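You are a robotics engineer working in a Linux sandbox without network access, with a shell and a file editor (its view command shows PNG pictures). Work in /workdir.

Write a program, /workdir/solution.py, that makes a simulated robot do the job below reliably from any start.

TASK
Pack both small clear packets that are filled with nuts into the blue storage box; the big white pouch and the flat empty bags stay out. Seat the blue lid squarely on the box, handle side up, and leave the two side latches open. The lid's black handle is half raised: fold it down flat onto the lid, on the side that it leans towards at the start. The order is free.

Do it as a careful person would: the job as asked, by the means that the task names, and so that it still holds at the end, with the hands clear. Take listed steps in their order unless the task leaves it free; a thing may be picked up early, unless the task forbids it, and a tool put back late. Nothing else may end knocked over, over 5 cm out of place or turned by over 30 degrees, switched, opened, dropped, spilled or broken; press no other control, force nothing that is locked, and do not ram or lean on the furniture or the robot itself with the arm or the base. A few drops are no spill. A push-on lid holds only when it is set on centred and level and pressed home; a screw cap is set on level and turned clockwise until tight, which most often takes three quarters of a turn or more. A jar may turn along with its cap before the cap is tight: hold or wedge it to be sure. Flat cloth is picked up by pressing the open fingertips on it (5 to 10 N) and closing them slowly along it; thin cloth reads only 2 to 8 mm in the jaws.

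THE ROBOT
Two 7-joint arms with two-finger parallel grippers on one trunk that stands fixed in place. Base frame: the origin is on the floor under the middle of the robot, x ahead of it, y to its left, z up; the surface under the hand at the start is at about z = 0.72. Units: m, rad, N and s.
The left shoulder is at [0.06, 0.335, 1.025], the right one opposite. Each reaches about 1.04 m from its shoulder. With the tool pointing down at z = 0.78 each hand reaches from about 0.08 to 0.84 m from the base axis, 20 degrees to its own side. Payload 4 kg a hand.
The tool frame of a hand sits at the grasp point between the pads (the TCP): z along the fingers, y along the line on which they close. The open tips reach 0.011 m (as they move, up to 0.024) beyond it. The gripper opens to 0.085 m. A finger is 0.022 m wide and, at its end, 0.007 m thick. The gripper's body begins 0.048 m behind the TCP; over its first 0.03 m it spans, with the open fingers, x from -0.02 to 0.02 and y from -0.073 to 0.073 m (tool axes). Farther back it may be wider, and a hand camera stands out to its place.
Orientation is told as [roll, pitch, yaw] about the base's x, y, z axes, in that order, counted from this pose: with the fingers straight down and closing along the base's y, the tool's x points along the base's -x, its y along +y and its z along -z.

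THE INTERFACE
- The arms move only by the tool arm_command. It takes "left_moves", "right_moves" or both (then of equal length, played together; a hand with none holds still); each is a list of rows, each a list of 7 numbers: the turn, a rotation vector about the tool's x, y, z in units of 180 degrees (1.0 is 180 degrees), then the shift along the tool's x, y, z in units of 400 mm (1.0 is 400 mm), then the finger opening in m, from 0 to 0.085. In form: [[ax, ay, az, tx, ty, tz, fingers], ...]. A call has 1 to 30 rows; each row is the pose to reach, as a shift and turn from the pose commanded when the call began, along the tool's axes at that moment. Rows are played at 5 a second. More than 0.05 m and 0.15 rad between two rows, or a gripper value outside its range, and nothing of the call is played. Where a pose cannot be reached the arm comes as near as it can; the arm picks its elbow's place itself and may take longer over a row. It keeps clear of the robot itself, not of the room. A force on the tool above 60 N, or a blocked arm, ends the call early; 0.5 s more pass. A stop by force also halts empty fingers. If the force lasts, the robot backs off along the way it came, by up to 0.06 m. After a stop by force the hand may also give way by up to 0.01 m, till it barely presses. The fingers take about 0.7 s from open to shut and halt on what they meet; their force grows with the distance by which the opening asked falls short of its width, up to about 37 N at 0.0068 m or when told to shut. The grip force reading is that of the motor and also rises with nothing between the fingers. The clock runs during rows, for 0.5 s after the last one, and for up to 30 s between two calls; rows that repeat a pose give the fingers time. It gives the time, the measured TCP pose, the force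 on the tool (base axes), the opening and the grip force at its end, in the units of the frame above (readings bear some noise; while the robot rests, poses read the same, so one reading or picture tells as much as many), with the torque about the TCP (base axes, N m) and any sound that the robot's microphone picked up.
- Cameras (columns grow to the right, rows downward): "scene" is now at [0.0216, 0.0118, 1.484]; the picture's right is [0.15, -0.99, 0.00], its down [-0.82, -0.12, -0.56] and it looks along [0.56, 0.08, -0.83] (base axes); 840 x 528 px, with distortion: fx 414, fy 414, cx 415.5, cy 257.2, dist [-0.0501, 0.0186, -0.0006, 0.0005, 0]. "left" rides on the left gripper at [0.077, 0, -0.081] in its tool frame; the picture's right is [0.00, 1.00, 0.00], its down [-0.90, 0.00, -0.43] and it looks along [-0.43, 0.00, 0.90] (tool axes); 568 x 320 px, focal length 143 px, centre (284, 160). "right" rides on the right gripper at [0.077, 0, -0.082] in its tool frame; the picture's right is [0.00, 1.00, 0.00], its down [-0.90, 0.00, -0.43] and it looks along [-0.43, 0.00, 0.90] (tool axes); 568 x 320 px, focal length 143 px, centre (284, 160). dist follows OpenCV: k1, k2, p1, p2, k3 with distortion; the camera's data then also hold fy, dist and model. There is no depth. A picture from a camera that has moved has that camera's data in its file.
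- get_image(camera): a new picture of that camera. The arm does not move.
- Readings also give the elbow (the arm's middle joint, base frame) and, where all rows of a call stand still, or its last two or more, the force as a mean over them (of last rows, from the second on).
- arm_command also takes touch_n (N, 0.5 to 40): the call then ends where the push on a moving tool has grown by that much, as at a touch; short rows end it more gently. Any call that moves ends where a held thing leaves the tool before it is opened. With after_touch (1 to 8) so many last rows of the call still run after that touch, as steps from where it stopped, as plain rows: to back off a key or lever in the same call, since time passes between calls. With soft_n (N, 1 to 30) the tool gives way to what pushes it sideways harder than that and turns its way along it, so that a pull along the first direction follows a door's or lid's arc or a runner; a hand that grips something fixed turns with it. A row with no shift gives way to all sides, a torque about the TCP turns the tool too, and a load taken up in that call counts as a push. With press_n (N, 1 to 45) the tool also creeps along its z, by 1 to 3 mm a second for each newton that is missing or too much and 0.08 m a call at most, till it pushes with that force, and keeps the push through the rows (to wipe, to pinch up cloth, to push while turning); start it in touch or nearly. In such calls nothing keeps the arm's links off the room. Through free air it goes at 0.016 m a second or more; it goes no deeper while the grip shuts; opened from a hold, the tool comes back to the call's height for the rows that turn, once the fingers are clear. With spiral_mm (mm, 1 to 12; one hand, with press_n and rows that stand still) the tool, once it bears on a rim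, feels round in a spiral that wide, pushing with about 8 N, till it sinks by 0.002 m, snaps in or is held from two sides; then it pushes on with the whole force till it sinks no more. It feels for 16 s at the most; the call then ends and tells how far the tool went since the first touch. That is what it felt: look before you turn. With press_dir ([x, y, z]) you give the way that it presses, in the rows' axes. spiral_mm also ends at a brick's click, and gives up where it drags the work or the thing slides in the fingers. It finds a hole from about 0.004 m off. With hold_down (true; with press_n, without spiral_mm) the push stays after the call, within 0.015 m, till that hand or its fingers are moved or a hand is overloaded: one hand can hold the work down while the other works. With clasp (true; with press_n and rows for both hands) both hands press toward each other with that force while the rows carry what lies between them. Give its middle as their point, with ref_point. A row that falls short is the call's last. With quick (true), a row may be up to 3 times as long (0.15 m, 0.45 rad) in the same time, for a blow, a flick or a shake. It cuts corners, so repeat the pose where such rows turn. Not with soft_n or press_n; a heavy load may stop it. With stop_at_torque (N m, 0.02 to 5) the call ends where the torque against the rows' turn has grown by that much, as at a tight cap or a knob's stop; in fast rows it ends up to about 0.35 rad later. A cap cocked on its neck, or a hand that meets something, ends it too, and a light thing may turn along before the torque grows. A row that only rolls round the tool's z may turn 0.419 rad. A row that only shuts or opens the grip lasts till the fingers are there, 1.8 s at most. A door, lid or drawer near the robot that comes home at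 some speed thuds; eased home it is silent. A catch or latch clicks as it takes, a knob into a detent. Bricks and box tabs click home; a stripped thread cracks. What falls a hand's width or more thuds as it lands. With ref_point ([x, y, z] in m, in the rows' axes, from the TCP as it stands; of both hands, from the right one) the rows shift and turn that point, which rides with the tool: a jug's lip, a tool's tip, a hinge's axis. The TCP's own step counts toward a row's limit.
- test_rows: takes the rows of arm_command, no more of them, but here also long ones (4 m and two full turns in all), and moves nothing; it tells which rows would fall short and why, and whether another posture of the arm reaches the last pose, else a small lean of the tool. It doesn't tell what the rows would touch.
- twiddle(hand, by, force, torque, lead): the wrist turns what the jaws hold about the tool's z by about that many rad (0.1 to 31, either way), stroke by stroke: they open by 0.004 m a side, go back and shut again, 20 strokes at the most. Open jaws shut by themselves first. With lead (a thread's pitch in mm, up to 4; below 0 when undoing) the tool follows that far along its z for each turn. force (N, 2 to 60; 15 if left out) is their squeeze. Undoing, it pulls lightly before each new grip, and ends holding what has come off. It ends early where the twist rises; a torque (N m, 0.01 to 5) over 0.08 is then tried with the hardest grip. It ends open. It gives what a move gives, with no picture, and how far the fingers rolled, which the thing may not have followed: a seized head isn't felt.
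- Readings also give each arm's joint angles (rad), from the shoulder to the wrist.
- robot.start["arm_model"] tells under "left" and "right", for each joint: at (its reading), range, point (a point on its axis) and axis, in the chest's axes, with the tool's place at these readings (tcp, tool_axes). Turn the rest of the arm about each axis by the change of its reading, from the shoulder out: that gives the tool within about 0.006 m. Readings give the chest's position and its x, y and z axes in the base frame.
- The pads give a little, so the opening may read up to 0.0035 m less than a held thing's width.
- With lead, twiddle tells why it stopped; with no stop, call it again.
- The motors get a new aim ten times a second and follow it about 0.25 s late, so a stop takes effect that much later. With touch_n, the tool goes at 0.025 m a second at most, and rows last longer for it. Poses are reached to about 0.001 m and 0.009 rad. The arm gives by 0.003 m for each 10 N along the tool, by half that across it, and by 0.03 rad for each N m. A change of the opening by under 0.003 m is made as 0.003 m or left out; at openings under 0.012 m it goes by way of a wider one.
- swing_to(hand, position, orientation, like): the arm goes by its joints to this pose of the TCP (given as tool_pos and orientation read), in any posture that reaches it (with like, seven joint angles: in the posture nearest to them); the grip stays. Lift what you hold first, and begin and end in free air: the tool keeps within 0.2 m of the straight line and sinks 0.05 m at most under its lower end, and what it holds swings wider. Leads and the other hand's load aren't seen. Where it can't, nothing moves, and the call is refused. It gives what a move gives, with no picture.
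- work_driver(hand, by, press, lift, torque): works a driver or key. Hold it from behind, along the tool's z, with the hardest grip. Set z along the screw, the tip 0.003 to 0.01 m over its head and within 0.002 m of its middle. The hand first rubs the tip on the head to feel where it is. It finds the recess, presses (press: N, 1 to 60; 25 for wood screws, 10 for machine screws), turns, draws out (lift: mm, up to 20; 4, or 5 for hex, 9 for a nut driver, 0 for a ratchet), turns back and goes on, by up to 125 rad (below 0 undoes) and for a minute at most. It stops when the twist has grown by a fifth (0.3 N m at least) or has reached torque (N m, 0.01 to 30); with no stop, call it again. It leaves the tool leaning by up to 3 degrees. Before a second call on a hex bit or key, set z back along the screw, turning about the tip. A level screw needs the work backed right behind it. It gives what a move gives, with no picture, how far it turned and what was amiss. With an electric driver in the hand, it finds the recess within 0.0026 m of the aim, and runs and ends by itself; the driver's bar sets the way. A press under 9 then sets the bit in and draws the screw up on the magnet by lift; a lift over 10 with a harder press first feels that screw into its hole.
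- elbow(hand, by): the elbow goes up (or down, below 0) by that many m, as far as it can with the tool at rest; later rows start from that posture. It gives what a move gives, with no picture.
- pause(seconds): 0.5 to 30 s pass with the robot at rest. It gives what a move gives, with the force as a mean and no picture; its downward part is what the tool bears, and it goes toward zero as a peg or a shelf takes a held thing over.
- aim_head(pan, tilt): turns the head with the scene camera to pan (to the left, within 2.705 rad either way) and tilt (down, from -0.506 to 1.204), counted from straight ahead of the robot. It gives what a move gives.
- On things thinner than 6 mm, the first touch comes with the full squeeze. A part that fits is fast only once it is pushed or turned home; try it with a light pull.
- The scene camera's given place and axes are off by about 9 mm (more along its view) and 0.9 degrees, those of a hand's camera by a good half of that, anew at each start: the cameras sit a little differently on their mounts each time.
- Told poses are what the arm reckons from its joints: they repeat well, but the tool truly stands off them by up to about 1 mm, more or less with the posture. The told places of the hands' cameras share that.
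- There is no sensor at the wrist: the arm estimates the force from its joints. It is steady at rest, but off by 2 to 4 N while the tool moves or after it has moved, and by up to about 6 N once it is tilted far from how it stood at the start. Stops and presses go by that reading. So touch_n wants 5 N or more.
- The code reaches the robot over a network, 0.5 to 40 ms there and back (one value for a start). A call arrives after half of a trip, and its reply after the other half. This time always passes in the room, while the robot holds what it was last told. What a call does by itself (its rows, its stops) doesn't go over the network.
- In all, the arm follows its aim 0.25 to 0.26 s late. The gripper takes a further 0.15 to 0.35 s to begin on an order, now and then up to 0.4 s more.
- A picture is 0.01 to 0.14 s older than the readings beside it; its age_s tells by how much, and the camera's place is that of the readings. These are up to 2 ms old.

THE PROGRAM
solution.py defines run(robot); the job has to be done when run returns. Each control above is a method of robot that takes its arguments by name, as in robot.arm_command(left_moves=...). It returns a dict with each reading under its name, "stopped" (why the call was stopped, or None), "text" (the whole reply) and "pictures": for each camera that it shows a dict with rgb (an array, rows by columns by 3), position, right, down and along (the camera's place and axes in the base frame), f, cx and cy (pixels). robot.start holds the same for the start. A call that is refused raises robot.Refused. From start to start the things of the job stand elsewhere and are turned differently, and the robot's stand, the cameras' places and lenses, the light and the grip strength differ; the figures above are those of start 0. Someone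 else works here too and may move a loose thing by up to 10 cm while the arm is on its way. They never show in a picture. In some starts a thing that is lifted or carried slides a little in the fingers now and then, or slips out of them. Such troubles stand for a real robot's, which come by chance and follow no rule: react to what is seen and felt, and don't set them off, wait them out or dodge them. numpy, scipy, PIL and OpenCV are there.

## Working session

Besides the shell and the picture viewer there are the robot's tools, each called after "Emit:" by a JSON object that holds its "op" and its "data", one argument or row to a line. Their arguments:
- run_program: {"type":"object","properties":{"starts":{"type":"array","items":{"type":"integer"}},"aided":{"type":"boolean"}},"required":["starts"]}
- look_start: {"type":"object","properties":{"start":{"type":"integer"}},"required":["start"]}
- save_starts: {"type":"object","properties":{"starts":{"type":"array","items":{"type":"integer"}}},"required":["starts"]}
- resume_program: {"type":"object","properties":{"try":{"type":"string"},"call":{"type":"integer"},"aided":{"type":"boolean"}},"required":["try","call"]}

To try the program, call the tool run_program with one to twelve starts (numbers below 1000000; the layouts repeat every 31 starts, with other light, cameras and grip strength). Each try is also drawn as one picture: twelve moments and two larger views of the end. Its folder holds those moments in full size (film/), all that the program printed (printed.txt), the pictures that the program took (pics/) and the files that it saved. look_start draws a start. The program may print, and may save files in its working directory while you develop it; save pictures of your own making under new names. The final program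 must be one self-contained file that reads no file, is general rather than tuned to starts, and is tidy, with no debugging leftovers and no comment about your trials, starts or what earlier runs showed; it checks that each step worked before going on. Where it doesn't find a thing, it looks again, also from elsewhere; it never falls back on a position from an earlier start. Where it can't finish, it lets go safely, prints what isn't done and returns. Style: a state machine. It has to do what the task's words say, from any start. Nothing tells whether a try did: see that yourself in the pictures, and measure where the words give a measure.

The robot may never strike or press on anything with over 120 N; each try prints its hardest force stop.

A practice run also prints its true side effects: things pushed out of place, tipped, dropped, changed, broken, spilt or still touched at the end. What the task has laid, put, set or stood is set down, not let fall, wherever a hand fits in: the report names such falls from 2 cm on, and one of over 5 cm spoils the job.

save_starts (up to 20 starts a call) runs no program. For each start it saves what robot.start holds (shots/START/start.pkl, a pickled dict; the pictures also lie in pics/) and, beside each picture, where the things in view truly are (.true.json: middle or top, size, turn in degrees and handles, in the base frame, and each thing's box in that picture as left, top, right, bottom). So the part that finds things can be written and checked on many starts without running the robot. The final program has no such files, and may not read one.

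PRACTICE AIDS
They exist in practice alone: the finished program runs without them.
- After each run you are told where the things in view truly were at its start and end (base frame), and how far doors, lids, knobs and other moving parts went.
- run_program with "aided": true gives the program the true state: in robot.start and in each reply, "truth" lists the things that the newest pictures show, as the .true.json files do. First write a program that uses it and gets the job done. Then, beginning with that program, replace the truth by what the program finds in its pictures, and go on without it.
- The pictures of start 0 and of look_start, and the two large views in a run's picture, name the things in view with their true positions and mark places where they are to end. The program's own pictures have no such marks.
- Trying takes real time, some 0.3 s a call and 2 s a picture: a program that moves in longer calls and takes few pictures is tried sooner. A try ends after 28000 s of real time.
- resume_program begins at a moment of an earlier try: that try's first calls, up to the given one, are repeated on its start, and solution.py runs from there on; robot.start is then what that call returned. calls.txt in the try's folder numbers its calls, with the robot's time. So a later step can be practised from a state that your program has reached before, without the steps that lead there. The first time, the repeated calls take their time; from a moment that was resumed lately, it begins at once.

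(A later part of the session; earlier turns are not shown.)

Emit:
{"op": "run_program", "data": {
  "starts": [50,60,61,62,63,64,65,66,67,68,69,70]
}}

```text
start 50: the program ran to its end; ended at 254 s after 124 calls; force stops 0; side effects: none; picture: runs/038_start50/film.png
truly, at the start (base frame, m): nut packet middle [0.6, 0.189, 0.75], turned -90.0 degrees; storage box middle [0.751, 0.189, 0.78], turned -90.0 degrees; nut packet middle [0.372, 0.209, 0.73], turned -172.0 degrees; storage box lid middle [0.871, -0.139, 0.73], turned 163.0 degrees; storage box handle middle [0.866, -0.154, 0.759], turned to 54.8 degrees (shut 0.0, open 180.0); small zip bag middle [0.53, -0.208, 0.722]; small zip bag middle [0.535, -0.098, 0.722]; small zip bag middle [0.532, -0.318, 0.722]; torn zip bag middle [0.625, -0.208, 0.722]
truly, at the end (base frame, m): storage box middle [0.781, 0.123, 0.78], turned -91.0 degrees; storage box lid middle [0.782, 0.123, 0.843], turned -91.0 degrees; storage box handle middle [0.809, 0.122, 0.849], turned to -0.0 degrees (shut 0.0, open 180.0); flour scoop middle [0.55, -0.58, 0.736], turned -86.0 degrees; small zip bag middle [0.522, 0.384, 0.722]; kitchen scale tare button middle [0.624, -0.465, 0.739], slid to -0.0 (shut 0.0, open 0.002); bowl middle [0.644, 0.403, 0.756], turned -90.0 degrees; spoon middle [0.645, 0.371, 0.769], turned 94.0 degrees; nut pouch middle [0.688, 0.582, 0.736]; small zip bag middle [0.532, -0.318, 0.722]
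truly, parts that move: storage box handle turns from 0 (shut) to 180 (open) degrees: 54.8 at the start, -0 to 57.2 on the way, -0 at the end; kitchen scale tare button slides from 0 (shut) to 2 (open) mm: -0 at the start, -0 to -0 on the way, -0 at the end; left box latch turns from 0 (shut) to 80 (open) degrees: 80 at the start, 80 to 80 on the way, 80 at the end; right box latch turns from 0 (shut) to 80 (open) degrees: 80 at the start, 80 to 80 on the way, 80 at the end

calls 124 cpu 20

start 60: the program ran to its end; ended at 274 s after 129 calls; force stops 0; side effects: none; picture: runs/038_start60/film.png
truly, at the start (base frame, m): nut packet middle [0.601, 0.139, 0.75], turned -90.0 degrees; storage box middle [0.751, 0.139, 0.78], turned -90.0 degrees; nut packet middle [0.341, 0.245, 0.73], turned 36.0 degrees; storage box lid middle [0.755, -0.11, 0.73], turned 0.0 degrees; storage box handle middle [0.755, -0.094, 0.759], turned to 54.8 degrees (shut 0.0, open 180.0); small zip bag middle [0.535, -0.148, 0.722]; small zip bag middle [0.53, -0.258, 0.722]; torn zip bag middle [0.625, -0.258, 0.722]; small zip bag middle [0.532, -0.368, 0.722]; right box latch middle [0.751, 0.005, 0.82], turned to 80.0 degrees (shut 0.0, open 80.0)
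truly, at the end (base frame, m): storage box middle [0.751, 0.139, 0.78], turned -90.0 degrees; storage box lid middle [0.752, 0.138, 0.843], turned 90.0 degrees; storage box handle middle [0.725, 0.138, 0.849], turned to -0.0 degrees (shut 0.0, open 180.0); flour scoop middle [0.55, -0.63, 0.736], turned -86.0 degrees; kitchen scale tare button middle [0.624, -0.515, 0.739], slid to -0.0 (shut 0.0, open 0.002); small zip bag middle [0.532, -0.368, 0.722]; small zip bag middle [0.522, 0.334, 0.722]; nut pouch middle [0.688, 0.532, 0.736]; bowl middle [0.644, 0.353, 0.756], turned -90.0 degrees; spoon middle [0.646, 0.32, 0.769], turned 94.0 degrees; kitchen scale middle [0.71, -0.46, 0.729], turned -90.0 degrees
truly, parts that move: storage box handle turns from 0 (shut) to 180 (open) degrees: 54.8 at the start, -0 to 54.9 on the way, -0 at the end; right box latch turns from 0 (shut) to 80 (open) degrees: 80 at the start, 80 to 80 on the way, 80 at the end; kitchen scale tare button slides from 0 (shut) to 2 (open) mm: -0 at the start, -0 to -0 on the way, -0 at the end; left box latch turns from 0 (shut) to 80 (open) degrees: 80 at the start, 80 to 80 on the way, 80 at the end
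PICK_PACKET: the left hand did not arrive: stopped in row 3 (left hand): the held thing left the tool; the commanded pose is now the measured one
calls 129 cpu 21

start 61: the program ran to its end; ended at 211 s after 96 calls; force stops 0; side effects: none; picture: runs/038_start61/film.png
truly, at the start (base frame, m): nut packet middle [0.601, 0.089, 0.75], turned -90.0 degrees; storage box middle [0.751, 0.089, 0.78], turned -90.0 degrees; nut packet middle [0.432, 0.284, 0.73], turned -173.0 degrees; storage box lid middle [0.902, -0.219, 0.73], turned 22.0 degrees; storage box handle middle [0.896, -0.205, 0.759], turned to 54.8 degrees (shut 0.0, open 180.0); small zip bag middle [0.522, 0.284, 0.722]; spoon middle [0.646, 0.27, 0.769], turned 94.0 degrees; bowl middle [0.644, 0.303, 0.756], turned -90.0 degrees; left box latch middle [0.751, 0.222, 0.82], turned to 80.0 degrees (shut 0.0, open 80.0); clear tub middle [0.601, 0.089, 0.747], turned -90.0 degrees; small zip bag middle [0.535, -0.198, 0.722]; small zip bag middle [0.53, -0.308, 0.722]; torn zip bag middle [0.625, -0.308, 0.722]; small zip bag middle [0.775, 0.292, 0.725]; small zip bag middle [0.532, -0.418, 0.722]; right box latch middle [0.751, -0.045, 0.82], turned to 80.0 degrees (shut 0.0, open 80.0)
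truly, at the end (base frame, m): storage box middle [0.751, 0.089, 0.78], turned -90.0 degrees; storage box lid middle [0.752, 0.09, 0.843], turned 90.0 degrees; storage box handle middle [0.725, 0.09, 0.849], turned to -0.0 degrees (shut 0.0, open 180.0); flour scoop middle [0.55, -0.68, 0.736], turned -86.0 degrees; small zip bag middle [0.532, -0.418, 0.722]; kitchen scale tare button middle [0.624, -0.565, 0.739], slid to -0.0 (shut 0.0, open 0.002); small zip bag middle [0.53, -0.308, 0.722]; nut pouch middle [0.688, 0.482, 0.736]; kitchen scale middle [0.71, -0.51, 0.729], turned -90.0 degrees; small zip bag middle [0.522, 0.284, 0.722]
truly, parts that move: storage box handle turns from 0 (shut) to 180 (open) degrees: 54.8 at the start, -0 to 55.5 on the way, -0 at the end; left box latch turns from 0 (shut) to 80 (open) degrees: 80 at the start, 80 to 80 on the way, 80 at the end; right box latch turns from 0 (shut) to 80 (open) degrees: 80 at the start, 80 to 80 on the way, 80 at the end; kitchen scale tare button slides from 0 (shut) to 2 (open) mm: -0 at the start, -0 to -0 on the way, -0 at the end

calls 96 cpu 14

start 62: the program ran to its end; ended at 254 s after 118 calls; force stops 0; side effects: none; picture: runs/038_start62/film.png
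truly, at the start (base frame, m): nut packet middle [0.6, 0.139, 0.75], turned -90.0 degrees; storage box middle [0.859, 0.115, 0.78], turned -164.0 degrees; nut packet middle [0.399, 0.131, 0.73], turned 177.0 degrees; storage box lid middle [0.737, -0.182, 0.732], turned 148.0 degrees; storage box handle middle [0.729, -0.195, 0.761], turned to 54.8 degrees (shut 0.0, open 180.0); small zip bag middle [0.53, -0.258, 0.722]; small zip bag middle [0.535, -0.148, 0.722]; small zip bag middle [0.532, -0.368, 0.722]; torn zip bag middle [0.626, -0.258, 0.722]; clear tub middle [0.6, 0.139, 0.747], turned -90.0 degrees; small zip bag middle [0.522, 0.334, 0.722]; right box latch middle [0.731, 0.078, 0.82], turned to 80.0 degrees (shut 0.0, open 80.0)
truly, at the end (base frame, m): storage box middle [0.859, 0.115, 0.78], turned -164.0 degrees; storage box lid middle [0.86, 0.114, 0.843], turned 16.0 degrees; storage box handle middle [0.853, 0.14, 0.849], turned to -0.0 degrees (shut 0.0, open 180.0); flour scoop middle [0.55, -0.63, 0.736], turned -86.0 degrees; kitchen scale tare button middle [0.624, -0.515, 0.739], slid to -0.0 (shut 0.0, open 0.002); small zip bag middle [0.532, -0.368, 0.722]; small zip bag middle [0.522, 0.334, 0.722]; nut pouch middle [0.688, 0.532, 0.736]; bowl middle [0.644, 0.353, 0.756], turned -90.0 degrees; spoon middle [0.645, 0.321, 0.769], turned 94.0 degrees; kitchen scale middle [0.71, -0.46, 0.729], turned -90.0 degrees
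truly, parts that move: storage box handle turns from 0 (shut) to 180 (open) degrees: 54.8 at the start, -0 to 57.9 on the way, -0 at the end; right box latch turns from 0 (shut) to 80 (open) degrees: 80 at the start, 80 to 80 on the way, 80 at the end; kitchen scale tare button slides from 0 (shut) to 2 (open) mm: -0 at the start, -0 to -0 on the way, -0 at the end; left box latch turns from 0 (shut) to 80 (open) degrees: 80 at the start, 80 to 80 on the way, 80 at the end

calls 118 cpu 19

start 63: the program ran to its end; ended at 281 s after 133 calls; force stops 0; side effects: none; picture: runs/038_start63/film.png
truly, at the start (base frame, m): nut packet middle [0.601, 0.139, 0.75], turned -90.0 degrees; storage box middle [0.81, 0.096, 0.78], turned 98.0 degrees; nut packet middle [0.381, -0.014, 0.73], turned 172.0 degrees; storage box lid middle [0.934, -0.209, 0.73], turned 84.0 degrees; storage box handle middle [0.918, -0.207, 0.759], turned to 54.8 degrees (shut 0.0, open 180.0); small zip bag middle [0.535, -0.148, 0.722]; clear tub middle [0.601, 0.139, 0.747], turned -90.0 degrees; small zip bag middle [0.53, -0.258, 0.722]; small zip bag middle [0.522, 0.334, 0.722]; torn zip bag middle [0.625, -0.258, 0.722]; small zip bag middle [0.532, -0.368, 0.722]; spoon middle [0.646, 0.32, 0.769], turned 94.0 degrees; bowl middle [0.644, 0.353, 0.756], turned -90.0 degrees; right box latch middle [0.792, 0.228, 0.82], turned to 80.0 degrees (shut 0.0, open 80.0)
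truly, at the end (base frame, m): storage box middle [0.81, 0.096, 0.78], turned 98.0 degrees; storage box lid middle [0.813, 0.095, 0.843], turned 98.0 degrees; storage box handle middle [0.786, 0.092, 0.849], turned to -0.0 degrees (shut 0.0, open 180.0); flour scoop middle [0.55, -0.63, 0.736], turned -86.0 degrees; kitchen scale tare button middle [0.624, -0.515, 0.739], slid to -0.0 (shut 0.0, open 0.002); small zip bag middle [0.532, -0.368, 0.722]; small zip bag middle [0.522, 0.334, 0.722]; nut pouch middle [0.688, 0.532, 0.736]; bowl middle [0.644, 0.353, 0.756], turned -90.0 degrees; spoon middle [0.646, 0.32, 0.769], turned 94.0 degrees; kitchen scale middle [0.71, -0.46, 0.729], turned -90.0 degrees
truly, parts that move: storage box handle turns from 0 (shut) to 180 (open) degrees: 54.8 at the start, -0 to 56.3 on the way, -0 at the end; right box latch turns from 0 (shut) to 80 (open) degrees: 80 at the start, 80 to 80 on the way, 80 at the end; kitchen scale tare button slides from 0 (shut) to 2 (open) mm: -0 at the start, -0 to -0 on the way, -0 at the end; left box latch turns from 0 (shut) to 80 (open) degrees: 80 at the start, 80 to 80 on the way, 80 at the end
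PICK_PACKET: the packet did not come along
calls 133 cpu 21

start 64: the program ran to its end; ended at 254 s after 120 calls; force stops 0; side effects: none; picture: runs/038_start64/film.png
truly, at the start (base frame, m): nut packet middle [0.65, 0.189, 0.75], turned -90.0 degrees; storage box middle [0.851, 0.118, 0.78], turned 102.0 degrees; nut packet middle [0.344, 0.201, 0.73], turned -50.0 degrees; storage box lid middle [0.779, -0.163, 0.732], turned 177.0 degrees; storage box handle middle [0.779, -0.179, 0.76], turned to 54.8 degrees (shut 0.0, open 180.0); small zip bag middle [0.58, -0.208, 0.722]; small zip bag middle [0.585, -0.098, 0.722]; small zip bag middle [0.582, -0.318, 0.722]
truly, at the end (base frame, m): storage box middle [0.852, 0.12, 0.78], turned 102.0 degrees; storage box lid middle [0.855, 0.12, 0.843], turned 102.0 degrees; storage box handle middle [0.828, 0.114, 0.849], turned to -0.0 degrees (shut 0.0, open 180.0); flour scoop middle [0.6, -0.58, 0.736], turned -86.0 degrees; small zip bag middle [0.572, 0.384, 0.722]; kitchen scale tare button middle [0.674, -0.465, 0.739], slid to -0.0 (shut 0.0, open 0.002); small zip bag middle [0.582, -0.318, 0.722]; bowl middle [0.694, 0.403, 0.756], turned -90.0 degrees; spoon middle [0.695, 0.371, 0.769], turned 94.0 degrees
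truly, parts that move: storage box handle turns from 0 (shut) to 180 (open) degrees: 54.8 at the start, -0 to 57.1 on the way, -0 at the end; kitchen scale tare button slides from 0 (shut) to 2 (open) mm: -0 at the start, -0 to -0 on the way, -0 at the end; right box latch turns from 0 (shut) to 80 (open) degrees: 80 at the start, 80 to 80 on the way, 80 at the end; left box latch turns from 0 (shut) to 80 (open) degrees: 80 at the start, 80 to 80 on the way, 80 at the end

calls 120 cpu 19

start 65: the program ran to its end; ended at 257 s after 117 calls; force stops 0; side effects: none; picture: runs/038_start65/film.png
truly, at the start (base frame, m): nut packet middle [0.651, 0.139, 0.75], turned -90.0 degrees; storage box middle [0.889, 0.094, 0.78], turned -90.0 degrees; nut packet middle [0.325, 0.156, 0.73], turned -109.0 degrees; storage box lid middle [0.88, -0.201, 0.73], turned 9.0 degrees; storage box handle middle [0.878, -0.186, 0.759], turned to 54.8 degrees (shut 0.0, open 180.0); small zip bag middle [0.585, -0.148, 0.722]; small zip bag middle [0.58, -0.258, 0.722]; small zip bag middle [0.582, -0.368, 0.722]; torn zip bag middle [0.675, -0.258, 0.722]; clear tub middle [0.651, 0.139, 0.747], turned -90.0 degrees
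truly, at the end (base frame, m): storage box middle [0.89, 0.094, 0.78], turned -90.0 degrees; storage box lid middle [0.893, 0.093, 0.843], turned 90.0 degrees; storage box handle middle [0.865, 0.093, 0.849], turned to -0.0 degrees (shut 0.0, open 180.0); flour scoop middle [0.6, -0.63, 0.736], turned -86.0 degrees; kitchen scale tare button middle [0.674, -0.515, 0.739], slid to -0.0 (shut 0.0, open 0.002); small zip bag middle [0.582, -0.368, 0.722]; small zip bag middle [0.572, 0.334, 0.722]
truly, parts that move: storage box handle turns from 0 (shut) to 180 (open) degrees: 54.8 at the start, -0 to 56.4 on the way, -0 at the end; kitchen scale tare button slides from 0 (shut) to 2 (open) mm: -0 at the start, -0 to -0 on the way, -0 at the end; left box latch turns from 0 (shut) to 80 (open) degrees: 80 at the start, 80 to 80 on the way, 80 at the end; right box latch turns from 0 (shut) to 80 (open) degrees: 80 at the start, 80 to 80 on the way, 80 at the end

calls 117 cpu 21

start 66: the program ran to its end; ended at 298 s after 136 calls; force stops 0; side effects: none; picture: runs/038_start66/film.png
truly, at the start (base frame, m): nut packet middle [0.651, 0.139, 0.75], turned -90.0 degrees; storage box middle [0.87, 0.103, 0.78], turned 180.0 degrees; nut packet middle [0.309, -0.066, 0.73], turned 151.0 degrees; storage box lid middle [0.83, -0.2, 0.731], turned 130.0 degrees; storage box handle middle [0.818, -0.21, 0.76], turned to 54.7 degrees (shut 0.0, open 180.0); clear tub middle [0.651, 0.139, 0.747], turned -90.0 degrees; right box latch middle [0.736, 0.103, 0.82], turned to 80.0 degrees (shut 0.0, open 80.0); small zip bag middle [0.572, 0.334, 0.722]; small zip bag middle [0.58, -0.258, 0.722]; small zip bag middle [0.585, -0.148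, 0.722]; small zip bag middle [0.582, -0.368, 0.722]
truly, at the end (base frame, m): storage box middle [0.87, 0.103, 0.78], turned 180.0 degrees; storage box lid middle [0.871, 0.105, 0.843], turned 180.0 degrees; storage box handle middle [0.871, 0.078, 0.849], turned to -0.0 degrees (shut 0.0, open 180.0); flour scoop middle [0.6, -0.63, 0.736], turned -86.0 degrees; kitchen scale tare button middle [0.674, -0.515, 0.739], slid to -0.0 (shut 0.0, open 0.002); small zip bag middle [0.582, -0.368, 0.722]; small zip bag middle [0.572, 0.334, 0.722]
truly, parts that move: storage box handle turns from 0 (shut) to 180 (open) degrees: 54.7 at the start, -0 to 58.6 on the way, -0 at the end; right box latch turns from 0 (shut) to 80 (open) degrees: 80 at the start, 80 to 80 on the way, 80 at the end; kitchen scale tare button slides from 0 (shut) to 2 (open) mm: -0 at the start, -0 to -0 on the way, -0 at the end; left box latch turns from 0 (shut) to 80 (open) degrees: 80 at the start, 80 to 80 on the way, 80 at the end
PICK_PACKET: the packet did not come along
SWING #90 right [-1.43  0.51 -1.18  1.63  0.49  1.33  0.67] -> [-0.69  0.27 -0.03  1.66  0.01  1.21  1.15] None
calls 136 cpu 22

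start 67: the program ran to its end; ended at 315 s after 130 calls; force stops 0; side effects: none; picture: runs/038_start67/film.png
truly, at the start (base frame, m): nut packet middle [0.651, 0.189, 0.75], turned -90.0 degrees; storage box middle [0.971, 0.128, 0.78], turned 177.0 degrees; nut packet middle [0.425, 0.001, 0.73], turned 106.0 degrees; storage box lid middle [0.98, -0.153, 0.73], turned -9.0 degrees; storage box handle middle [0.983, -0.138, 0.759], turned to 54.8 degrees (shut 0.0, open 180.0); small zip bag middle [0.58, -0.208, 0.722]; small zip bag middle [0.585, -0.098, 0.722]; small zip bag middle [0.582, -0.318, 0.722]
truly, at the end (base frame, m): storage box middle [0.971, 0.128, 0.78], turned 177.0 degrees; storage box lid middle [0.971, 0.126, 0.843], turned -3.0 degrees; storage box handle middle [0.972, 0.153, 0.849], turned to -0.0 degrees (shut 0.0, open 180.0); flour scoop middle [0.6, -0.58, 0.736], turned -86.0 degrees; small zip bag middle [0.572, 0.384, 0.722]; kitchen scale tare button middle [0.674, -0.465, 0.739], slid to -0.0 (shut 0.0, open 0.002); small zip bag middle [0.582, -0.318, 0.722]; bowl middle [0.694, 0.403, 0.756], turned -90.0 degrees; spoon middle [0.696, 0.37, 0.769], turned 94.0 degrees
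truly, parts that move: storage box handle turns from 0 (shut) to 180 (open) degrees: 54.8 at the start, -0 to 62.5 on the way, -0 at the end; kitchen scale tare button slides from 0 (shut) to 2 (open) mm: -0 at the start, -0 to -0 on the way, -0 at the end; right box latch turns from 0 (shut) to 80 (open) degrees: 80 at the start, 80 to 80 on the way, 80 at the end; left box latch turns from 0 (shut) to 80 (open) degrees: 80 at the start, 80 to 80 on the way, 80 at the end
PICK_PACKET: the packet did not come along
SWING #89 right [ 1.77 -1.24  0.98  1.72 -2.03 -2.05  3.06] -> [-0.66  0.27  0.    1.66 -0.    1.21  1.16] None
SWING #130 left [-1.43  0.49 -1.14  1.64  0.46  1.31  0.69] -> [-0.7   0.27 -0.03  1.66  0.    1.21  1.15] None
calls 130 cpu 29

start 68: the program ran to its end; ended at 288 s after 130 calls; force stops 0; side effects: none; picture: runs/038_start68/film.png
truly, at the start (base frame, m): nut packet middle [0.601, 0.139, 0.75], turned -90.0 degrees; storage box middle [0.897, 0.107, 0.78], turned -85.0 degrees; nut packet middle [0.297, 0.194, 0.73], turned -128.0 degrees; storage box lid middle [0.835, -0.193, 0.73], turned -20.0 degrees; storage box handle middle [0.84, -0.178, 0.759], turned to 54.8 degrees (shut 0.0, open 180.0); small zip bag middle [0.535, -0.148, 0.722]; small zip bag middle [0.53, -0.258, 0.722]; torn zip bag middle [0.625, -0.258, 0.722]
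truly, at the end (base frame, m): storage box middle [0.897, 0.107, 0.78], turned -85.0 degrees; storage box lid middle [0.9, 0.106, 0.843], turned 95.0 degrees; storage box handle middle [0.872, 0.103, 0.849], turned to -0.0 degrees (shut 0.0, open 180.0); flour scoop middle [0.55, -0.63, 0.736], turned -86.0 degrees; kitchen scale tare button middle [0.624, -0.515, 0.739], slid to -0.0 (shut 0.0, open 0.002); small zip bag middle [0.532, -0.368, 0.722]; small zip bag middle [0.522, 0.334, 0.722]; nut pouch middle [0.688, 0.532, 0.736]; bowl middle [0.644, 0.353, 0.756], turned -90.0 degrees; spoon middle [0.646, 0.32, 0.769], turned 94.0 degrees; kitchen scale middle [0.71, -0.46, 0.729], turned -90.0 degrees
truly, parts that move: storage box handle turns from 0 (shut) to 180 (open) degrees: 54.8 at the start, -0 to 55.8 on the way, -0 at the end; kitchen scale tare button slides from 0 (shut) to 2 (open) mm: -0 at the start, -0 to -0 on the way, -0 at the end; left box latch turns from 0 (shut) to 80 (open) degrees: 80 at the start, 80 to 80 on the way, 80 at the end; right box latch turns from 0 (shut) to 80 (open) degrees: 80 at the start, 80 to 80 on the way, 80 at the end
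PICK_PACKET: the packet did not come along
calls 130 cpu 24

start 69: the program ran to its end; ended at 268 s after 118 calls; force stops 0; side effects: none; picture: runs/038_start69/film.png
truly, at the start (base frame, m): nut packet middle [0.601, 0.089, 0.75], turned -90.0 degrees; storage box middle [0.751, 0.089, 0.78], turned -90.0 degrees; nut packet middle [0.291, -0.14, 0.73], turned -77.0 degrees; storage box lid middle [0.923, -0.237, 0.73], turned 150.0 degrees; storage box handle middle [0.915, -0.251, 0.759], turned to 54.8 degrees (shut 0.0, open 180.0); small zip bag middle [0.53, -0.308, 0.722]; small zip bag middle [0.532, -0.418, 0.722]; small zip bag middle [0.535, -0.198, 0.722]; torn zip bag middle [0.625, -0.308, 0.722]
truly, at the end (base frame, m): storage box middle [0.806, 0.016, 0.78], turned -90.0 degrees; storage box lid middle [0.809, 0.015, 0.843], turned 90.0 degrees; storage box handle middle [0.781, 0.015, 0.849], turned to -0.0 degrees (shut 0.0, open 180.0); flour scoop middle [0.55, -0.68, 0.736], turned -86.0 degrees; small zip bag middle [0.532, -0.418, 0.722]; kitchen scale tare button middle [0.624, -0.565, 0.739], slid to -0.0 (shut 0.0, open 0.002); small zip bag middle [0.53, -0.308, 0.722]; nut pouch middle [0.688, 0.482, 0.736]; kitchen scale middle [0.71, -0.51, 0.729], turned -90.0 degrees; small zip bag middle [0.522, 0.284, 0.722]
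truly, parts that move: storage box handle turns from 0 (shut) to 180 (open) degrees: 54.8 at the start, -0 to 60.3 on the way, -0 at the end; kitchen scale tare button slides from 0 (shut) to 2 (open) mm: -0 at the start, -0 to -0 on the way, -0 at the end; left box latch turns from 0 (shut) to 80 (open) degrees: 80 at the start, 80 to 80 on the way, 80 at the end; right box latch turns from 0 (shut) to 80 (open) degrees: 80 at the start, 80 to 80 on the way, 80 at the end
SWING #78 right [ 1.57 -0.85  1.43  1.69  0.84  1.59  0.31] -> [-0.68  0.27 -0.01  1.66  0.    1.21  1.16] None
calls 118 cpu 19

start 70: the program ran to its end; ended at 325 s after 146 calls; force stops 0; side effects: nut packet was dropped, not set down; nut packet was let fall 14 cm into its place; picture: runs/038_start70/film.png
truly, at the start (base frame, m): nut packet middle [0.601, 0.139, 0.75], turned -90.0 degrees; storage box middle [0.751, 0.139, 0.78], turned -90.0 degrees; nut packet middle [0.3, -0.09, 0.73], turned -2.0 degrees; storage box lid middle [0.772, -0.189, 0.732], turned -165.0 degrees; storage box handle middle [0.776, -0.204, 0.76], turned to 54.9 degrees (shut 0.0, open 180.0); small zip bag middle [0.53, -0.258, 0.722]; small zip bag middle [0.535, -0.148, 0.722]; small zip bag middle [0.532, -0.368, 0.722]; clear tub middle [0.601, 0.139, 0.747], turned -90.0 degrees; torn zip bag middle [0.625, -0.258, 0.722]
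truly, at the end (base frame, m): storage box middle [0.751, 0.139, 0.78], turned -90.0 degrees; storage box lid middle [0.751, 0.138, 0.843], turned 90.0 degrees; storage box handle middle [0.723, 0.138, 0.849], turned to -0.0 degrees (shut 0.0, open 180.0); flour scoop middle [0.55, -0.63, 0.736], turned -86.0 degrees; kitchen scale tare button middle [0.624, -0.515, 0.739], slid to -0.0 (shut 0.0, open 0.002); small zip bag middle [0.532, -0.368, 0.722]; small zip bag middle [0.522, 0.334, 0.722]; nut pouch middle [0.688, 0.532, 0.736]; bowl middle [0.644, 0.353, 0.756], turned -90.0 degrees; spoon middle [0.646, 0.32, 0.769], turned 94.0 degrees; kitchen scale middle [0.71, -0.46, 0.729], turned -90.0 degrees
truly, parts that move: storage box handle turns from 0 (shut) to 180 (open) degrees: 54.9 at the start, -0 to 84.1 on the way, -0 at the end; kitchen scale tare button slides from 0 (shut) to 2 (open) mm: -0 at the start, -0 to -0 on the way, -0 at the end; left box latch turns from 0 (shut) to 80 (open) degrees: 80 at the start, 80 to 80 on the way, 80 at the end; right box latch turns from 0 (shut) to 80 (open) degrees: 80 at the start, 80 to 80 on the way, 80 at the end
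PACK_PACKET: the left hand did not arrive: stopped in row 16 (left hand): the held thing left the tool; the commanded pose is now the measured one
SWING #83 right [-1.5   0.66 -1.43  1.64  0.66  1.43  0.49] -> [-0.7   0.27 -0.04  1.66  0.02  1.22  1.15] None
PICK_LID: the left hand did not arrive: stopped in row 6 (left hand): the held thing left the tool; the commanded pose is now the measured one
calls 146 cpu 32
```

```bash
cd /workdir; for s in 60 63 66 67 68; do echo == $s; grep -B9 -A7 -E "did not come along|left the tool; the commanded pose is now the measured one$" runs/038_start$s/log.txt | grep -E "find_packets|left \(" | sed -e 's/stop=in row.*TOUCH.*/TOUCH/' -e 's/F=\[[^]]*\]//' | cut -c1-150; done; echo == 70;  grep -B16 -A12 -E "^PACK_PACKET|^PICK_LID" runs/038_start70/log.txt | sed -e 's/stop=in row.*TOUCH.*/TOUCH/' | cut -c1-170
```

```text
== 60
   #34 find_packets [('(0.336 0.242 0.7400 y127.5 t0.0)', 0.99), ('(0.770 0.484 0.7400 y150.0 t0.0)', 0.37)]
   #36 find_packets [('(0.342 0.246 0.7300 y127.5 t0.0)', 0.94)]
   #39 left (0.346 0.241 0.7358 y-52.7 t0.2)  w=0.0764 g=0.8 TOUCH
   #41 left (0.346 0.241 0.7487 y-52.2 t0.5)  w=0.0000 g=33.0 stop=
   #42 left (0.346 0.241 0.7693 y-52.2 t0.6)  w=0.0000 g=34.0 stop=in row 3 (left hand): the held thing left the tool; the commanded pose is now the m
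   #43 left (0.345 0.242 0.9501 y-52.2 t0.5)  w=0.0000 g=33.7 stop=
   #44 left (0.380 0.581 1.0098 y-28.1 t0.3)  w=0.0000 g=34.8 stop=
   #45 find_packets [('(0.346 0.186 0.7400 y97.5 t0.0)', 0.98), ('(0.770 0.484 0.7400 y150.0 t0.0)', 0.37)]
== 63
   #33 find_packets [('(0.376 -0.012 0.7400 y82.5 t0.0)', 0.93), ('(0.768 0.486 0.7400 y150.0 t0.0)', 0.38)]
   #35 find_packets [('(0.382 -0.014 0.7300 y82.5 t0.0)', 0.94)]
   #38 left (0.382 -0.021 0.7363 y-97.6 t0.1)  w=0.0675 g=3.2 TOUCH
   #39 left (0.381 -0.019 0.7463 y-97.6 t0.1)  w=0.0763 g=0.1 stop=in row 2 (left hand): the held thing left the tool; the commanded pose is now the m
   #41 left (0.381 -0.020 0.7489 y-97.6 t0.1)  w=0.0000 g=14.6 stop=
   #42 left (0.381 -0.021 0.7894 y-97.6 t0.1)  w=0.0000 g=14.0 stop=
   #43 left (0.381 -0.020 0.9498 y-97.6 t0.1)  w=0.0000 g=14.3 stop=
   #44 left (0.381 -0.020 0.9496 y-97.6 t0.1)  w=0.0000 g=14.3 stop=
   #45 left (0.378 0.581 1.0100 y-27.9 t0.2)  w=0.0000 g=13.7 stop=
   #46 find_packets [('(0.398 0.060 0.7400 y82.5 t0.0)', 0.98), ('(0.768 0.486 0.7400 y150.0 t0.0)', 0.39)]
== 66
   #34 find_packets [('(0.304 -0.064 0.7400 y60.0 t0.0)', 0.96), ('(0.816 0.482 0.7400 y172.5 t0.0)', 0.32)]
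   #36 find_packets [('(0.310 -0.066 0.7300 y60.0 t0.0)', 0.9)]
   #39 left (0.307 -0.071 0.7343 y-119.9 t0.0)  w=0.0760 g=0.8 TOUCH
   #41 left (0.306 -0.071 0.7463 y-119.9 t0.1)  w=0.0000 g=27.3 stop=
   #42 left (0.307 -0.071 0.7868 y-119.9 t0.1)  w=0.0000 g=27.5 stop=
   #43 left (0.306 -0.071 0.9502 y-119.8 t0.1)  w=0.0000 g=26.9 stop=
   #44 left (0.306 -0.071 0.9501 y-119.8 t0.1)  w=0.0000 g=27.3 stop=
   #45 left (0.381 0.580 1.0096 y-28.3 t0.2)  w=0.0000 g=27.1 stop=
   #46 find_packets [('(0.318 -0.146 0.7400 y60.0 t0.0)', 0.97), ('(0.816 0.482 0.7400 y172.5 t0.0)', 0.31)]
== 67
   #33 find_packets [('(0.418 0.002 0.7400 y15.0 t0.0)', 0.97), ('(1.038 0.096 0.7400 y135.0 t0.0)', 0.58), ('(0.818 0.534 0.7400 y150.0 t0.0)', 0.37)
   #35 find_packets [('(0.424 0.000 0.7300 y15.0 t0.0)', 0.85)]
   #38 left (0.455 0.009 0.7345 y15.0 t0.1)  w=0.0760 g=0.4 TOUCH
   #40 left (0.455 0.008 0.7468 y15.4 t0.1)  w=0.0000 g=33.8 stop=
   #41 left (0.455 0.008 0.7872 y15.4 t0.1)  w=0.0000 g=34.1 stop=
   #42 left (0.455 0.009 0.9499 y15.4 t0.1)  w=0.0000 g=33.9 stop=
   #43 left (0.455 0.008 0.9499 y15.4 t0.1)  w=0.0000 g=34.4 stop=
   #44 left (0.381 0.581 1.0091 y-28.3 t0.4)  w=0.0000 g=34.1 stop=
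   #45 find_packets [('(0.404 -0.060 0.7400 y15.0 t0.0)', 0.98), ('(1.038 0.096 0.7400 y135.0 t0.0)', 0.67), ('(0.818 0.534 0.7400 y150.0 t0.0)', 0.37
== 68
   #33 find_packets [('(0.292 0.192 0.7400 y142.5 t0.0)', 0.99), ('(0.748 0.490 0.7400 y150.0 t0.0)', 0.31)]
   #35 find_packets [('(0.296 0.194 0.7300 y142.5 t0.0)', 0.94)]
   #38 left (0.313 0.182 0.7369 y-37.4 t0.0)  w=0.0676 g=2.8 TOUCH
   #39 left (0.311 0.182 0.7461 y-37.4 t0.0)  w=0.0764 g=0.1 stop=in row 3 (left hand): the held thing left the tool; the commanded pose is now the me
   #41 left (0.312 0.182 0.7496 y-37.4 t0.0)  w=0.0000 g=17.3 stop=
   #42 left (0.312 0.182 0.7899 y-37.4 t0.0)  w=0.0000 g=17.6 stop=
   #43 left (0.312 0.182 0.9503 y-37.4 t0.0)  w=0.0000 g=17.4 stop=
   #44 left (0.312 0.182 0.9501 y-37.4 t0.0)  w=0.0000 g=17.5 stop=
   #45 left (0.381 0.580 1.0091 y-28.0 t0.1)  w=0.0000 g=17.5 stop=
   #46 find_packets [('(0.298 0.280 0.7400 y142.5 t0.0)', 0.99), ('(0.748 0.490 0.7400 y150.0 t0.0)', 0.31)]
   #48 find_packets [('(0.304 0.282 0.7300 y142.5 t0.0)', 0.96)]
   #51 left (0.321 0.270 0.7370 y-37.4 t0.1)  w=0.0676 g=2.9 TOUCH
   #52 left (0.319 0.269 0.7465 y-37.9 t0.1)  w=0.0768 g=0.1 stop=in row 2 (left hand): the held thing left the tool; the commanded pose is now the me
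   #54 left (0.320 0.270 0.7504 y-37.4 t0.2)  w=0.0052 g=7.0 stop=
   #55 left (0.320 0.270 0.7902 y-37.4 t0.1)  w=0.0048 g=6.8 stop=
   #56 left (0.320 0.270 0.9499 y-37.4 t0.1)  w=0.0048 g=6.8 stop=
== 70
   #32 left box sup 0.96 (0.751 0.140 0.7199 y90.4 t0.0) 
   #32 nuts_in_box 0.063
#32 t=83 SURVEY handle 55/None []
   #34 scene lid sup 1.00 (0.778 -0.189 0.7196 y-164.7 t0.3) 
   #34 scene box sup 0.93 (0.751 0.140 0.7199 y90.4 t0.0) 
   #34 find_packets [('(0.296 -0.094 0.7400 y90.0 t0.0)', 0.86), ('(0.742 0.494 0.7400 y142.5 t0.0)', 0.33)]
#34 t=88 PICK_PACKET handle 55/None []
   #34 find_tub ('(0.298 -0.338 0.7200 y90.0 t0.0)', 0.38)
   #36 find_packets [('(0.300 -0.088 0.7300 y90.0 t0.0)', 0.95)]
   #39 left (0.300 -0.094 0.7339 y-89.9 t0.1) F=[-0.3  0.   1.6] w=0.0760 g=0.4 TOUCH
   #41 left (0.300 -0.094 0.7467 y-89.9 t0.1) F=[ 1.1 -0.1 -1.4] w=0.0015 g=17.7 stop=
   #42 left (0.299 -0.094 0.7863 y-89.9 t0.2) F=[ 1.6 -0.6 -1.7] w=0.0015 g=17.7 stop=
   #43 left (0.298 -0.094 0.9505 y-89.9 t0.2) F=[ 0.5  0.1 -0.6] w=0.0015 g=17.6 stop=
   release fall 0.000 (0.753 0.139 0.7648 y-15.8 t10.0) held [-0.006  0.     0.017]
#43 t=114 PACK_PACKET handle 55/None []
   #44 left (0.721 0.156 0.9598 y-30.1 t2.7) F=[ 1.   0.4 -0.3] w=0.0000 g=0.0 stop=in row 16 (left hand): the held thing left the tool; the commanded pose is now the mea
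PACK_PACKET: the left hand did not arrive: stopped in row 16 (left hand): the held thing left the tool; the commanded pose is now the measured one
#44 t=118 RECOVER handle 55/None []
#45 t=119 SURVEY handle 55/None []
   #47 scene lid sup 1.00 (0.777 -0.189 0.7197 y-164.7 t0.3) 
   #47 scene box sup 0.94 (0.751 0.140 0.7199 y90.4 t0.0) 
   #47 find_packets [('(0.740 0.490 0.7400 y150.0 t0.0)', 0.33)]
   #49 find_packets [('(0.764 0.486 0.7400 y150.0 t0.0)', 0.3)]
   #51 find_packets [('(0.740 0.112 0.7400 y0.0 t0.0)', 0.9)]
   #54 find_packets [('(0.262 0.294 0.7400 y90.0 t0.0)', 0.47)]
   #56 find_packets [('(0.756 0.140 0.7400 y90.0 t0.0)', 0.84), ('(0.558 0.336 0.7400 y7.5 t0.0)', 0.35)]
#57 t=154 CHECK_BOX handle 55/None []
   #59 left box sup 0.95 (0.751 0.140 0.7199 y90.4 t0.0) 
   #59 nuts_in_box 0.186
--
   #78 right (0.379 -0.000 0.8338 y-91.1 t5.9) F=[-0.7  0.8 -1.8] w=0.0092 g=33.3 stop=
   #79 right (0.379 0.001 0.7745 y-90.6 t5.8) F=[-2.   0.4  2.6] w=0.0092 g=33.1 stop=
#81 t=201 SURVEY handle 54/None []
SWING #83 right [-1.5   0.66 -1.43  1.64  0.66  1.43  0.49] -> [-0.7   0.27 -0.04  1.66  0.02  1.22  1.15] None
   #84 scene lid sup 1.00 (0.396 0.000 0.7212 y90.4 t1.1) 
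   #84 scene box sup 0.94 (0.751 0.140 0.7195 y90.1 t0.1) 
   #84 find_packets [('(0.744 0.494 0.7400 y142.5 t0.0)', 0.33)]
#84 t=210 PICK_LID handle 54/None []
   plan left cost 0.17 grip (0.375 0.000 0.7735 y-89.7 t3.9) to (0.751 0.140 0.8325 y90.1 t0.1)
   #86 left lid sup 0.96 (0.397 0.001 0.7212 y90.3 t0.7) 
   #88 left lid sup 1.00 (0.397 0.001 0.7214 y90.3 t0.5) 
   plan left cost 0.17 grip (0.378 0.002 0.7758 y-90.5 t9.5) to (0.751 0.140 0.8325 y90.1 t0.1)
   #90 left lid sup 0.85 (0.397 0.001 0.7211 y90.3 t0.5) 
   #92 left (0.379 0.002 0.7752 y-90.7 t9.7) F=[ 0.5 -1.1 -1.1] w=0.0300 g=0.0 stop=
   #93 left (0.379 0.002 0.7752 y-90.7 t9.7) F=[ 0.6 -1.3 -0.7] w=0.0092 g=33.0 stop=
   #94 left (0.379 0.002 0.8064 y-90.7 t9.7) F=[ 0.3  1.  -0.7] w=0.0000 g=25.4 stop=in row 6 (left hand): the held thing left the tool; the commanded pose is now the mea
PICK_LID: the left hand did not arrive: stopped in row 6 (left hand): the held thing left the tool; the commanded pose is now the measured one
#94 t=233 RECOVER handle 61/None []
#94 t=233 SURVEY handle 61/None []
   #95 left (0.380 0.580 1.0098 y-27.9 t0.2) F=[ 1.5  0.5 -0.5] w=0.0000 g=24.7 stop=
   #96 scene lid sup 1.00 (0.384 0.001 0.7214 y90.2 t0.8) 
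   #96 scene box sup 0.94 (0.751 0.140 0.7195 y90.1 t0.1) 
   #96 find_packets [('(0.744 0.490 0.7400 y150.0 t0.0)', 0.33)]
#96 t=238 PICK_LID handle 61/None []
   plan left cost 0.17 grip (0.366 0.002 0.7760 y-90.5 t9.4) to (0.751 0.140 0.8325 y90.1 t0.1)
   #98 left lid sup 0.96 (0.385 0.001 0.7211 y90.1 t0.6) 
   #100 left lid sup 1.00 (0.385 0.002 0.7212 y90.1 t0.5) 
   plan left cost 0.20 grip (0.380 0.002 0.7799 y-90.4 t9.5) to (0.751 0.140 0.8325 y90.1 t0.1)
   #102 left lid sup 0.86 (0.385 0.002 0.7211 y90.1 t0.5) 
```

```bash
cd /workdir; python - <<'EOF'
import glob,re
rows=[]
for f in sorted(glob.glob('runs/02[0-9]_*/log.txt')+glob.glob('runs/03[78]_*/log.txt')+glob.glob('runs/01[5-9]_*/log.txt')):
    L=open(f).read().splitlines()
    for i,l in enumerate(L):
        if 'release fall' in l:
            m=[re.search(r'w=([\d.]+) g=([\d.]+)',x) for x in L[max(0,i-3):i]]
            m=[x for x in m if x]
            if not m: continue
            held=l.split('held')[1].split()[0].strip('[') or l.split('held')[1].split()[1]
            lost=any('PACK_PACKET:' in x for x in L[i:i+9])
            rows.append((float(m[-1].group(1)),float(m[-1].group(2)),held,lost,f.split('/')[1]))
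rows.sort()
print(len(rows))
for r in rows[:22]: print(r)
print([r for r in rows if r[3]])
import numpy as np; print(np.percentile([r[0] for r in rows],[5,25,50,75,95]))
EOF
grep -l "left the tool; the commanded pose is now the measured one$" runs/*/log.txt | tr '\n' ' '; ls runs/038_start70/film; cat runs/038_start70/calls.txt | sed -n 36,46p
```

```text
131
(0.0015, 17.6, '-0.006', True, '038_start70')
(0.0023, 28.7, '-0.032', False, '015_start6')
(0.0029, 16.2, '-0.032', False, '021_start22')
(0.0029, 20.6, '-0.032', False, '019_start6')
(0.0035, 30.7, '-0.006', False, '021_start24')
(0.0036, 19.8, '-0.0065', False, '037_start51')
(0.0036, 20.1, '-0.032', False, '038_start67')
(0.0036, 35.1, '-0.006', False, '038_start69')
(0.0036, 39.4, '-0.006', False, '037_start55')
(0.0038, 16.9, '-0.0254', False, '021_start22')
(0.0039, 24.9, '-0.006', False, '021_start25')
(0.0039, 26.5, '-0.0314', False, '038_start65')
(0.004, 7.4, '-0.032', False, '037_start53')
(0.004, 15.6, '-0.0031', False, '016_start45')
(0.004, 22.6, '-0.02', False, '037_start58')
(0.004, 26.9, '-0.006', False, '037_start48')
(0.004, 28.7, '-0.006', False, '038_start61')
(0.004, 29.2, '-0.006', False, '037_start52')
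(0.004, 30.6, '-0.006', False, '038_start60')
(0.004, 36.5, '-0.0104', False, '019_start44')
(0.004, 40.6, '-0.0068', False, '038_start60')
(0.0041, 23.8, '-0.02', False, '019_start35')
[(0.0015, 17.6, '-0.006', True, '038_start70')]
[0.0036  0.00435 0.0048  0.0055  0.00645]
runs/009_start24/log.txt runs/013_start5/log.txt runs/014_start6/log.txt runs/015_start3/log.txt runs/016_start31/log.txt runs/016_start32/log.txt runs/016_start33/log.txt runs/016_start35/log.txt runs/016_start44/log.txt runs/016_start45/log.txt runs/021_start10/log.txt runs/021_start29/log.txt runs/037_start50/log.txt runs/037_start51/log.txt runs/037_start54/log.txt runs/038_start50/log.txt runs/038_start60/log.txt runs/038_start63/log.txt runs/038_start65/log.txt runs/038_start68/log.txt runs/038_start70/log.txt 00_0s.png
01_19s.png
02_42s.png
03_61s.png
04_88s.png
05_118s.png
06_154s.png
07_188s.png
08_222s.png
09_255s.png
10_273s.png
11_325s.png
36 96.4 s get_image
37 97.7 s arm_command
38 98.8 s arm_command
39 102.7 s arm_command
40 103.8 s arm_command
41 109.5 s arm_command
42 112.2 s arm_command
43 114.5 s arm_command
44 118.3 s arm_command
45 119.4 s arm_command
46 123.3 s arm_command
```

View /workdir/runs/038_start70/film.png

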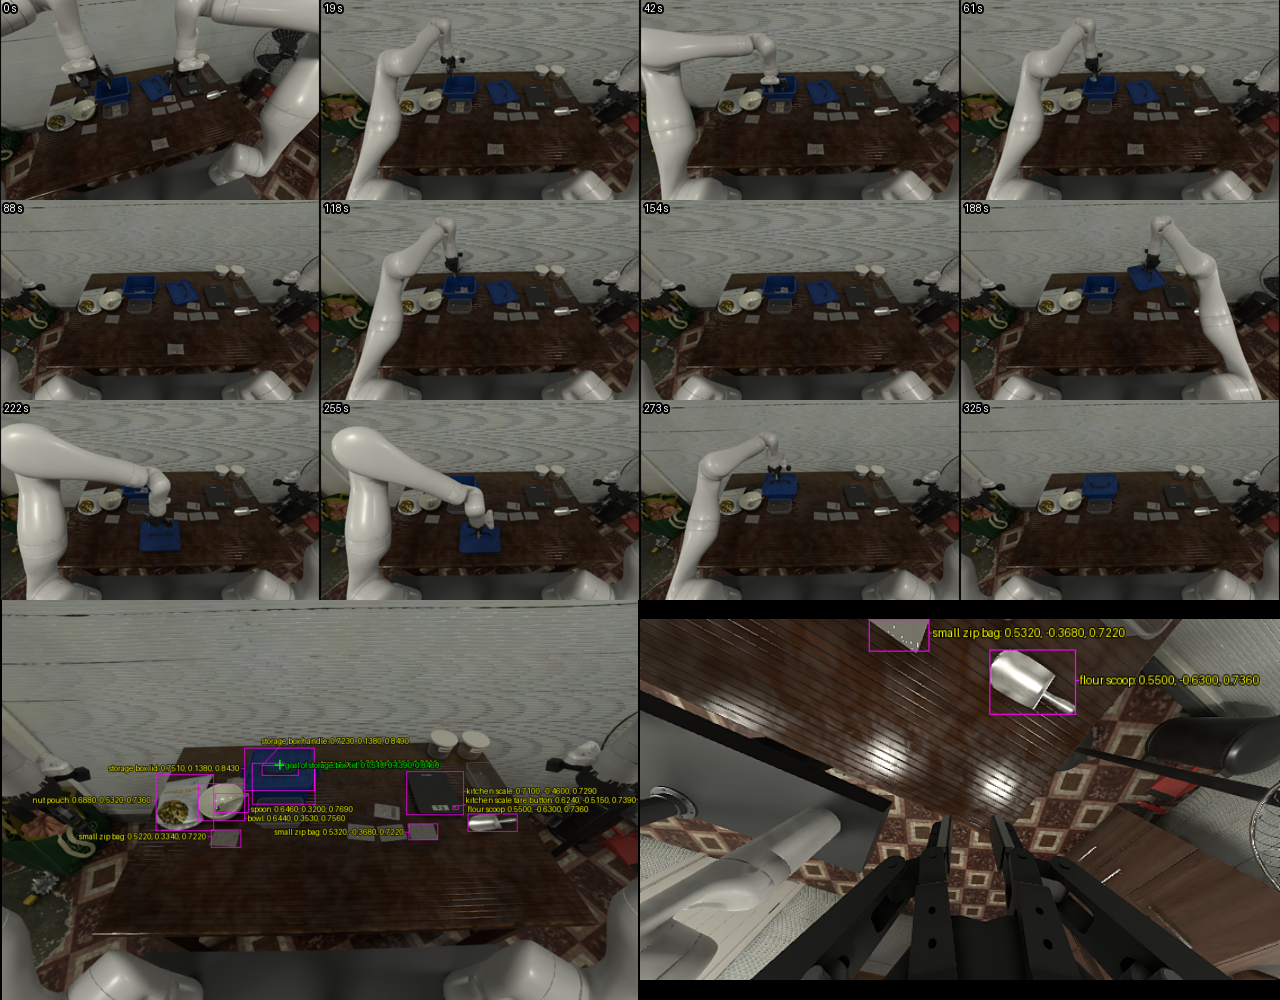

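```bash
cd /workdir; cat > dev/x_look.py <<'EOF'


def run(robot):
    r = robot.get_image(camera='left'); t = r['truth']; t = t['things'] if isinstance(t, dict) else t
    print(robot.start['left_tool_pos'], [(x['centre'], x.get('yaw')) for x in t if x['name'] == 'nut packet'])
EOF
cat src/[0-9]*.py dev/x_look.py > solution.py
```

```text
(no output)
```

Emit:
{"op": "resume_program", "data": {
  "try": "038_start70",
  "call": 38,
  "aided": true
}}

```text
start 70: the program ran to its end; ended at 99 s after 1 calls; force stops 0; side effects: none; picture: runs/039_start70/film.png
truly, at the start (base frame, m): nut packet middle [0.601, 0.139, 0.75], turned -90.0 degrees; storage box middle [0.751, 0.139, 0.78], turned -90.0 degrees; nut packet middle [0.3, -0.09, 0.73], turned -2.0 degrees; storage box lid middle [0.772, -0.189, 0.732], turned -165.0 degrees; storage box handle middle [0.776, -0.204, 0.76], turned to 54.9 degrees (shut 0.0, open 180.0); small zip bag middle [0.53, -0.258, 0.722]; small zip bag middle [0.535, -0.148, 0.722]; small zip bag middle [0.532, -0.368, 0.722]; clear tub middle [0.601, 0.139, 0.747], turned -90.0 degrees; torn zip bag middle [0.625, -0.258, 0.722]
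truly, at the end (base frame, m): storage box middle [0.751, 0.139, 0.78], turned -90.0 degrees; nut packet middle [0.305, -0.147, 0.73], turned -2.0 degrees; storage box lid middle [0.772, -0.189, 0.732], turned -165.0 degrees; storage box handle middle [0.776, -0.204, 0.76], turned to 54.9 degrees (shut 0.0, open 180.0); small zip bag middle [0.535, -0.148, 0.722]; small zip bag middle [0.53, -0.258, 0.722]; flour scoop middle [0.55, -0.63, 0.736], turned -86.0 degrees; small zip bag middle [0.532, -0.368, 0.722]; kitchen scale tare button middle [0.624, -0.515, 0.739], slid to -0.0 (shut 0.0, open 0.002); torn zip bag middle [0.625, -0.258, 0.722]; clear tub middle [0.601, 0.138, 0.747], turned -90.0 degrees; kitchen scale middle [0.71, -0.46, 0.729], turned -90.0 degrees
truly, parts that move: storage box handle turns from 0 (shut) to 180 (open) degrees: 54.9 at the start, 54.9 to 54.9 on the way, 54.9 at the end; kitchen scale tare button slides from 0 (shut) to 2 (open) mm: -0 at the start, -0 to -0 on the way, -0 at the end; left box latch turns from 0 (shut) to 80 (open) degrees: 80 at the start, 80 to 80 on the way, 80 at the end; right box latch turns from 0 (shut) to 80 (open) degrees: 80 at the start, 80 to 80 on the way, 80 at the end
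[0.3007, -0.0943, 0.8037] [([0.751, 0.155, 0.739], None), ([0.305, -0.147, 0.73], -2.0)]
```

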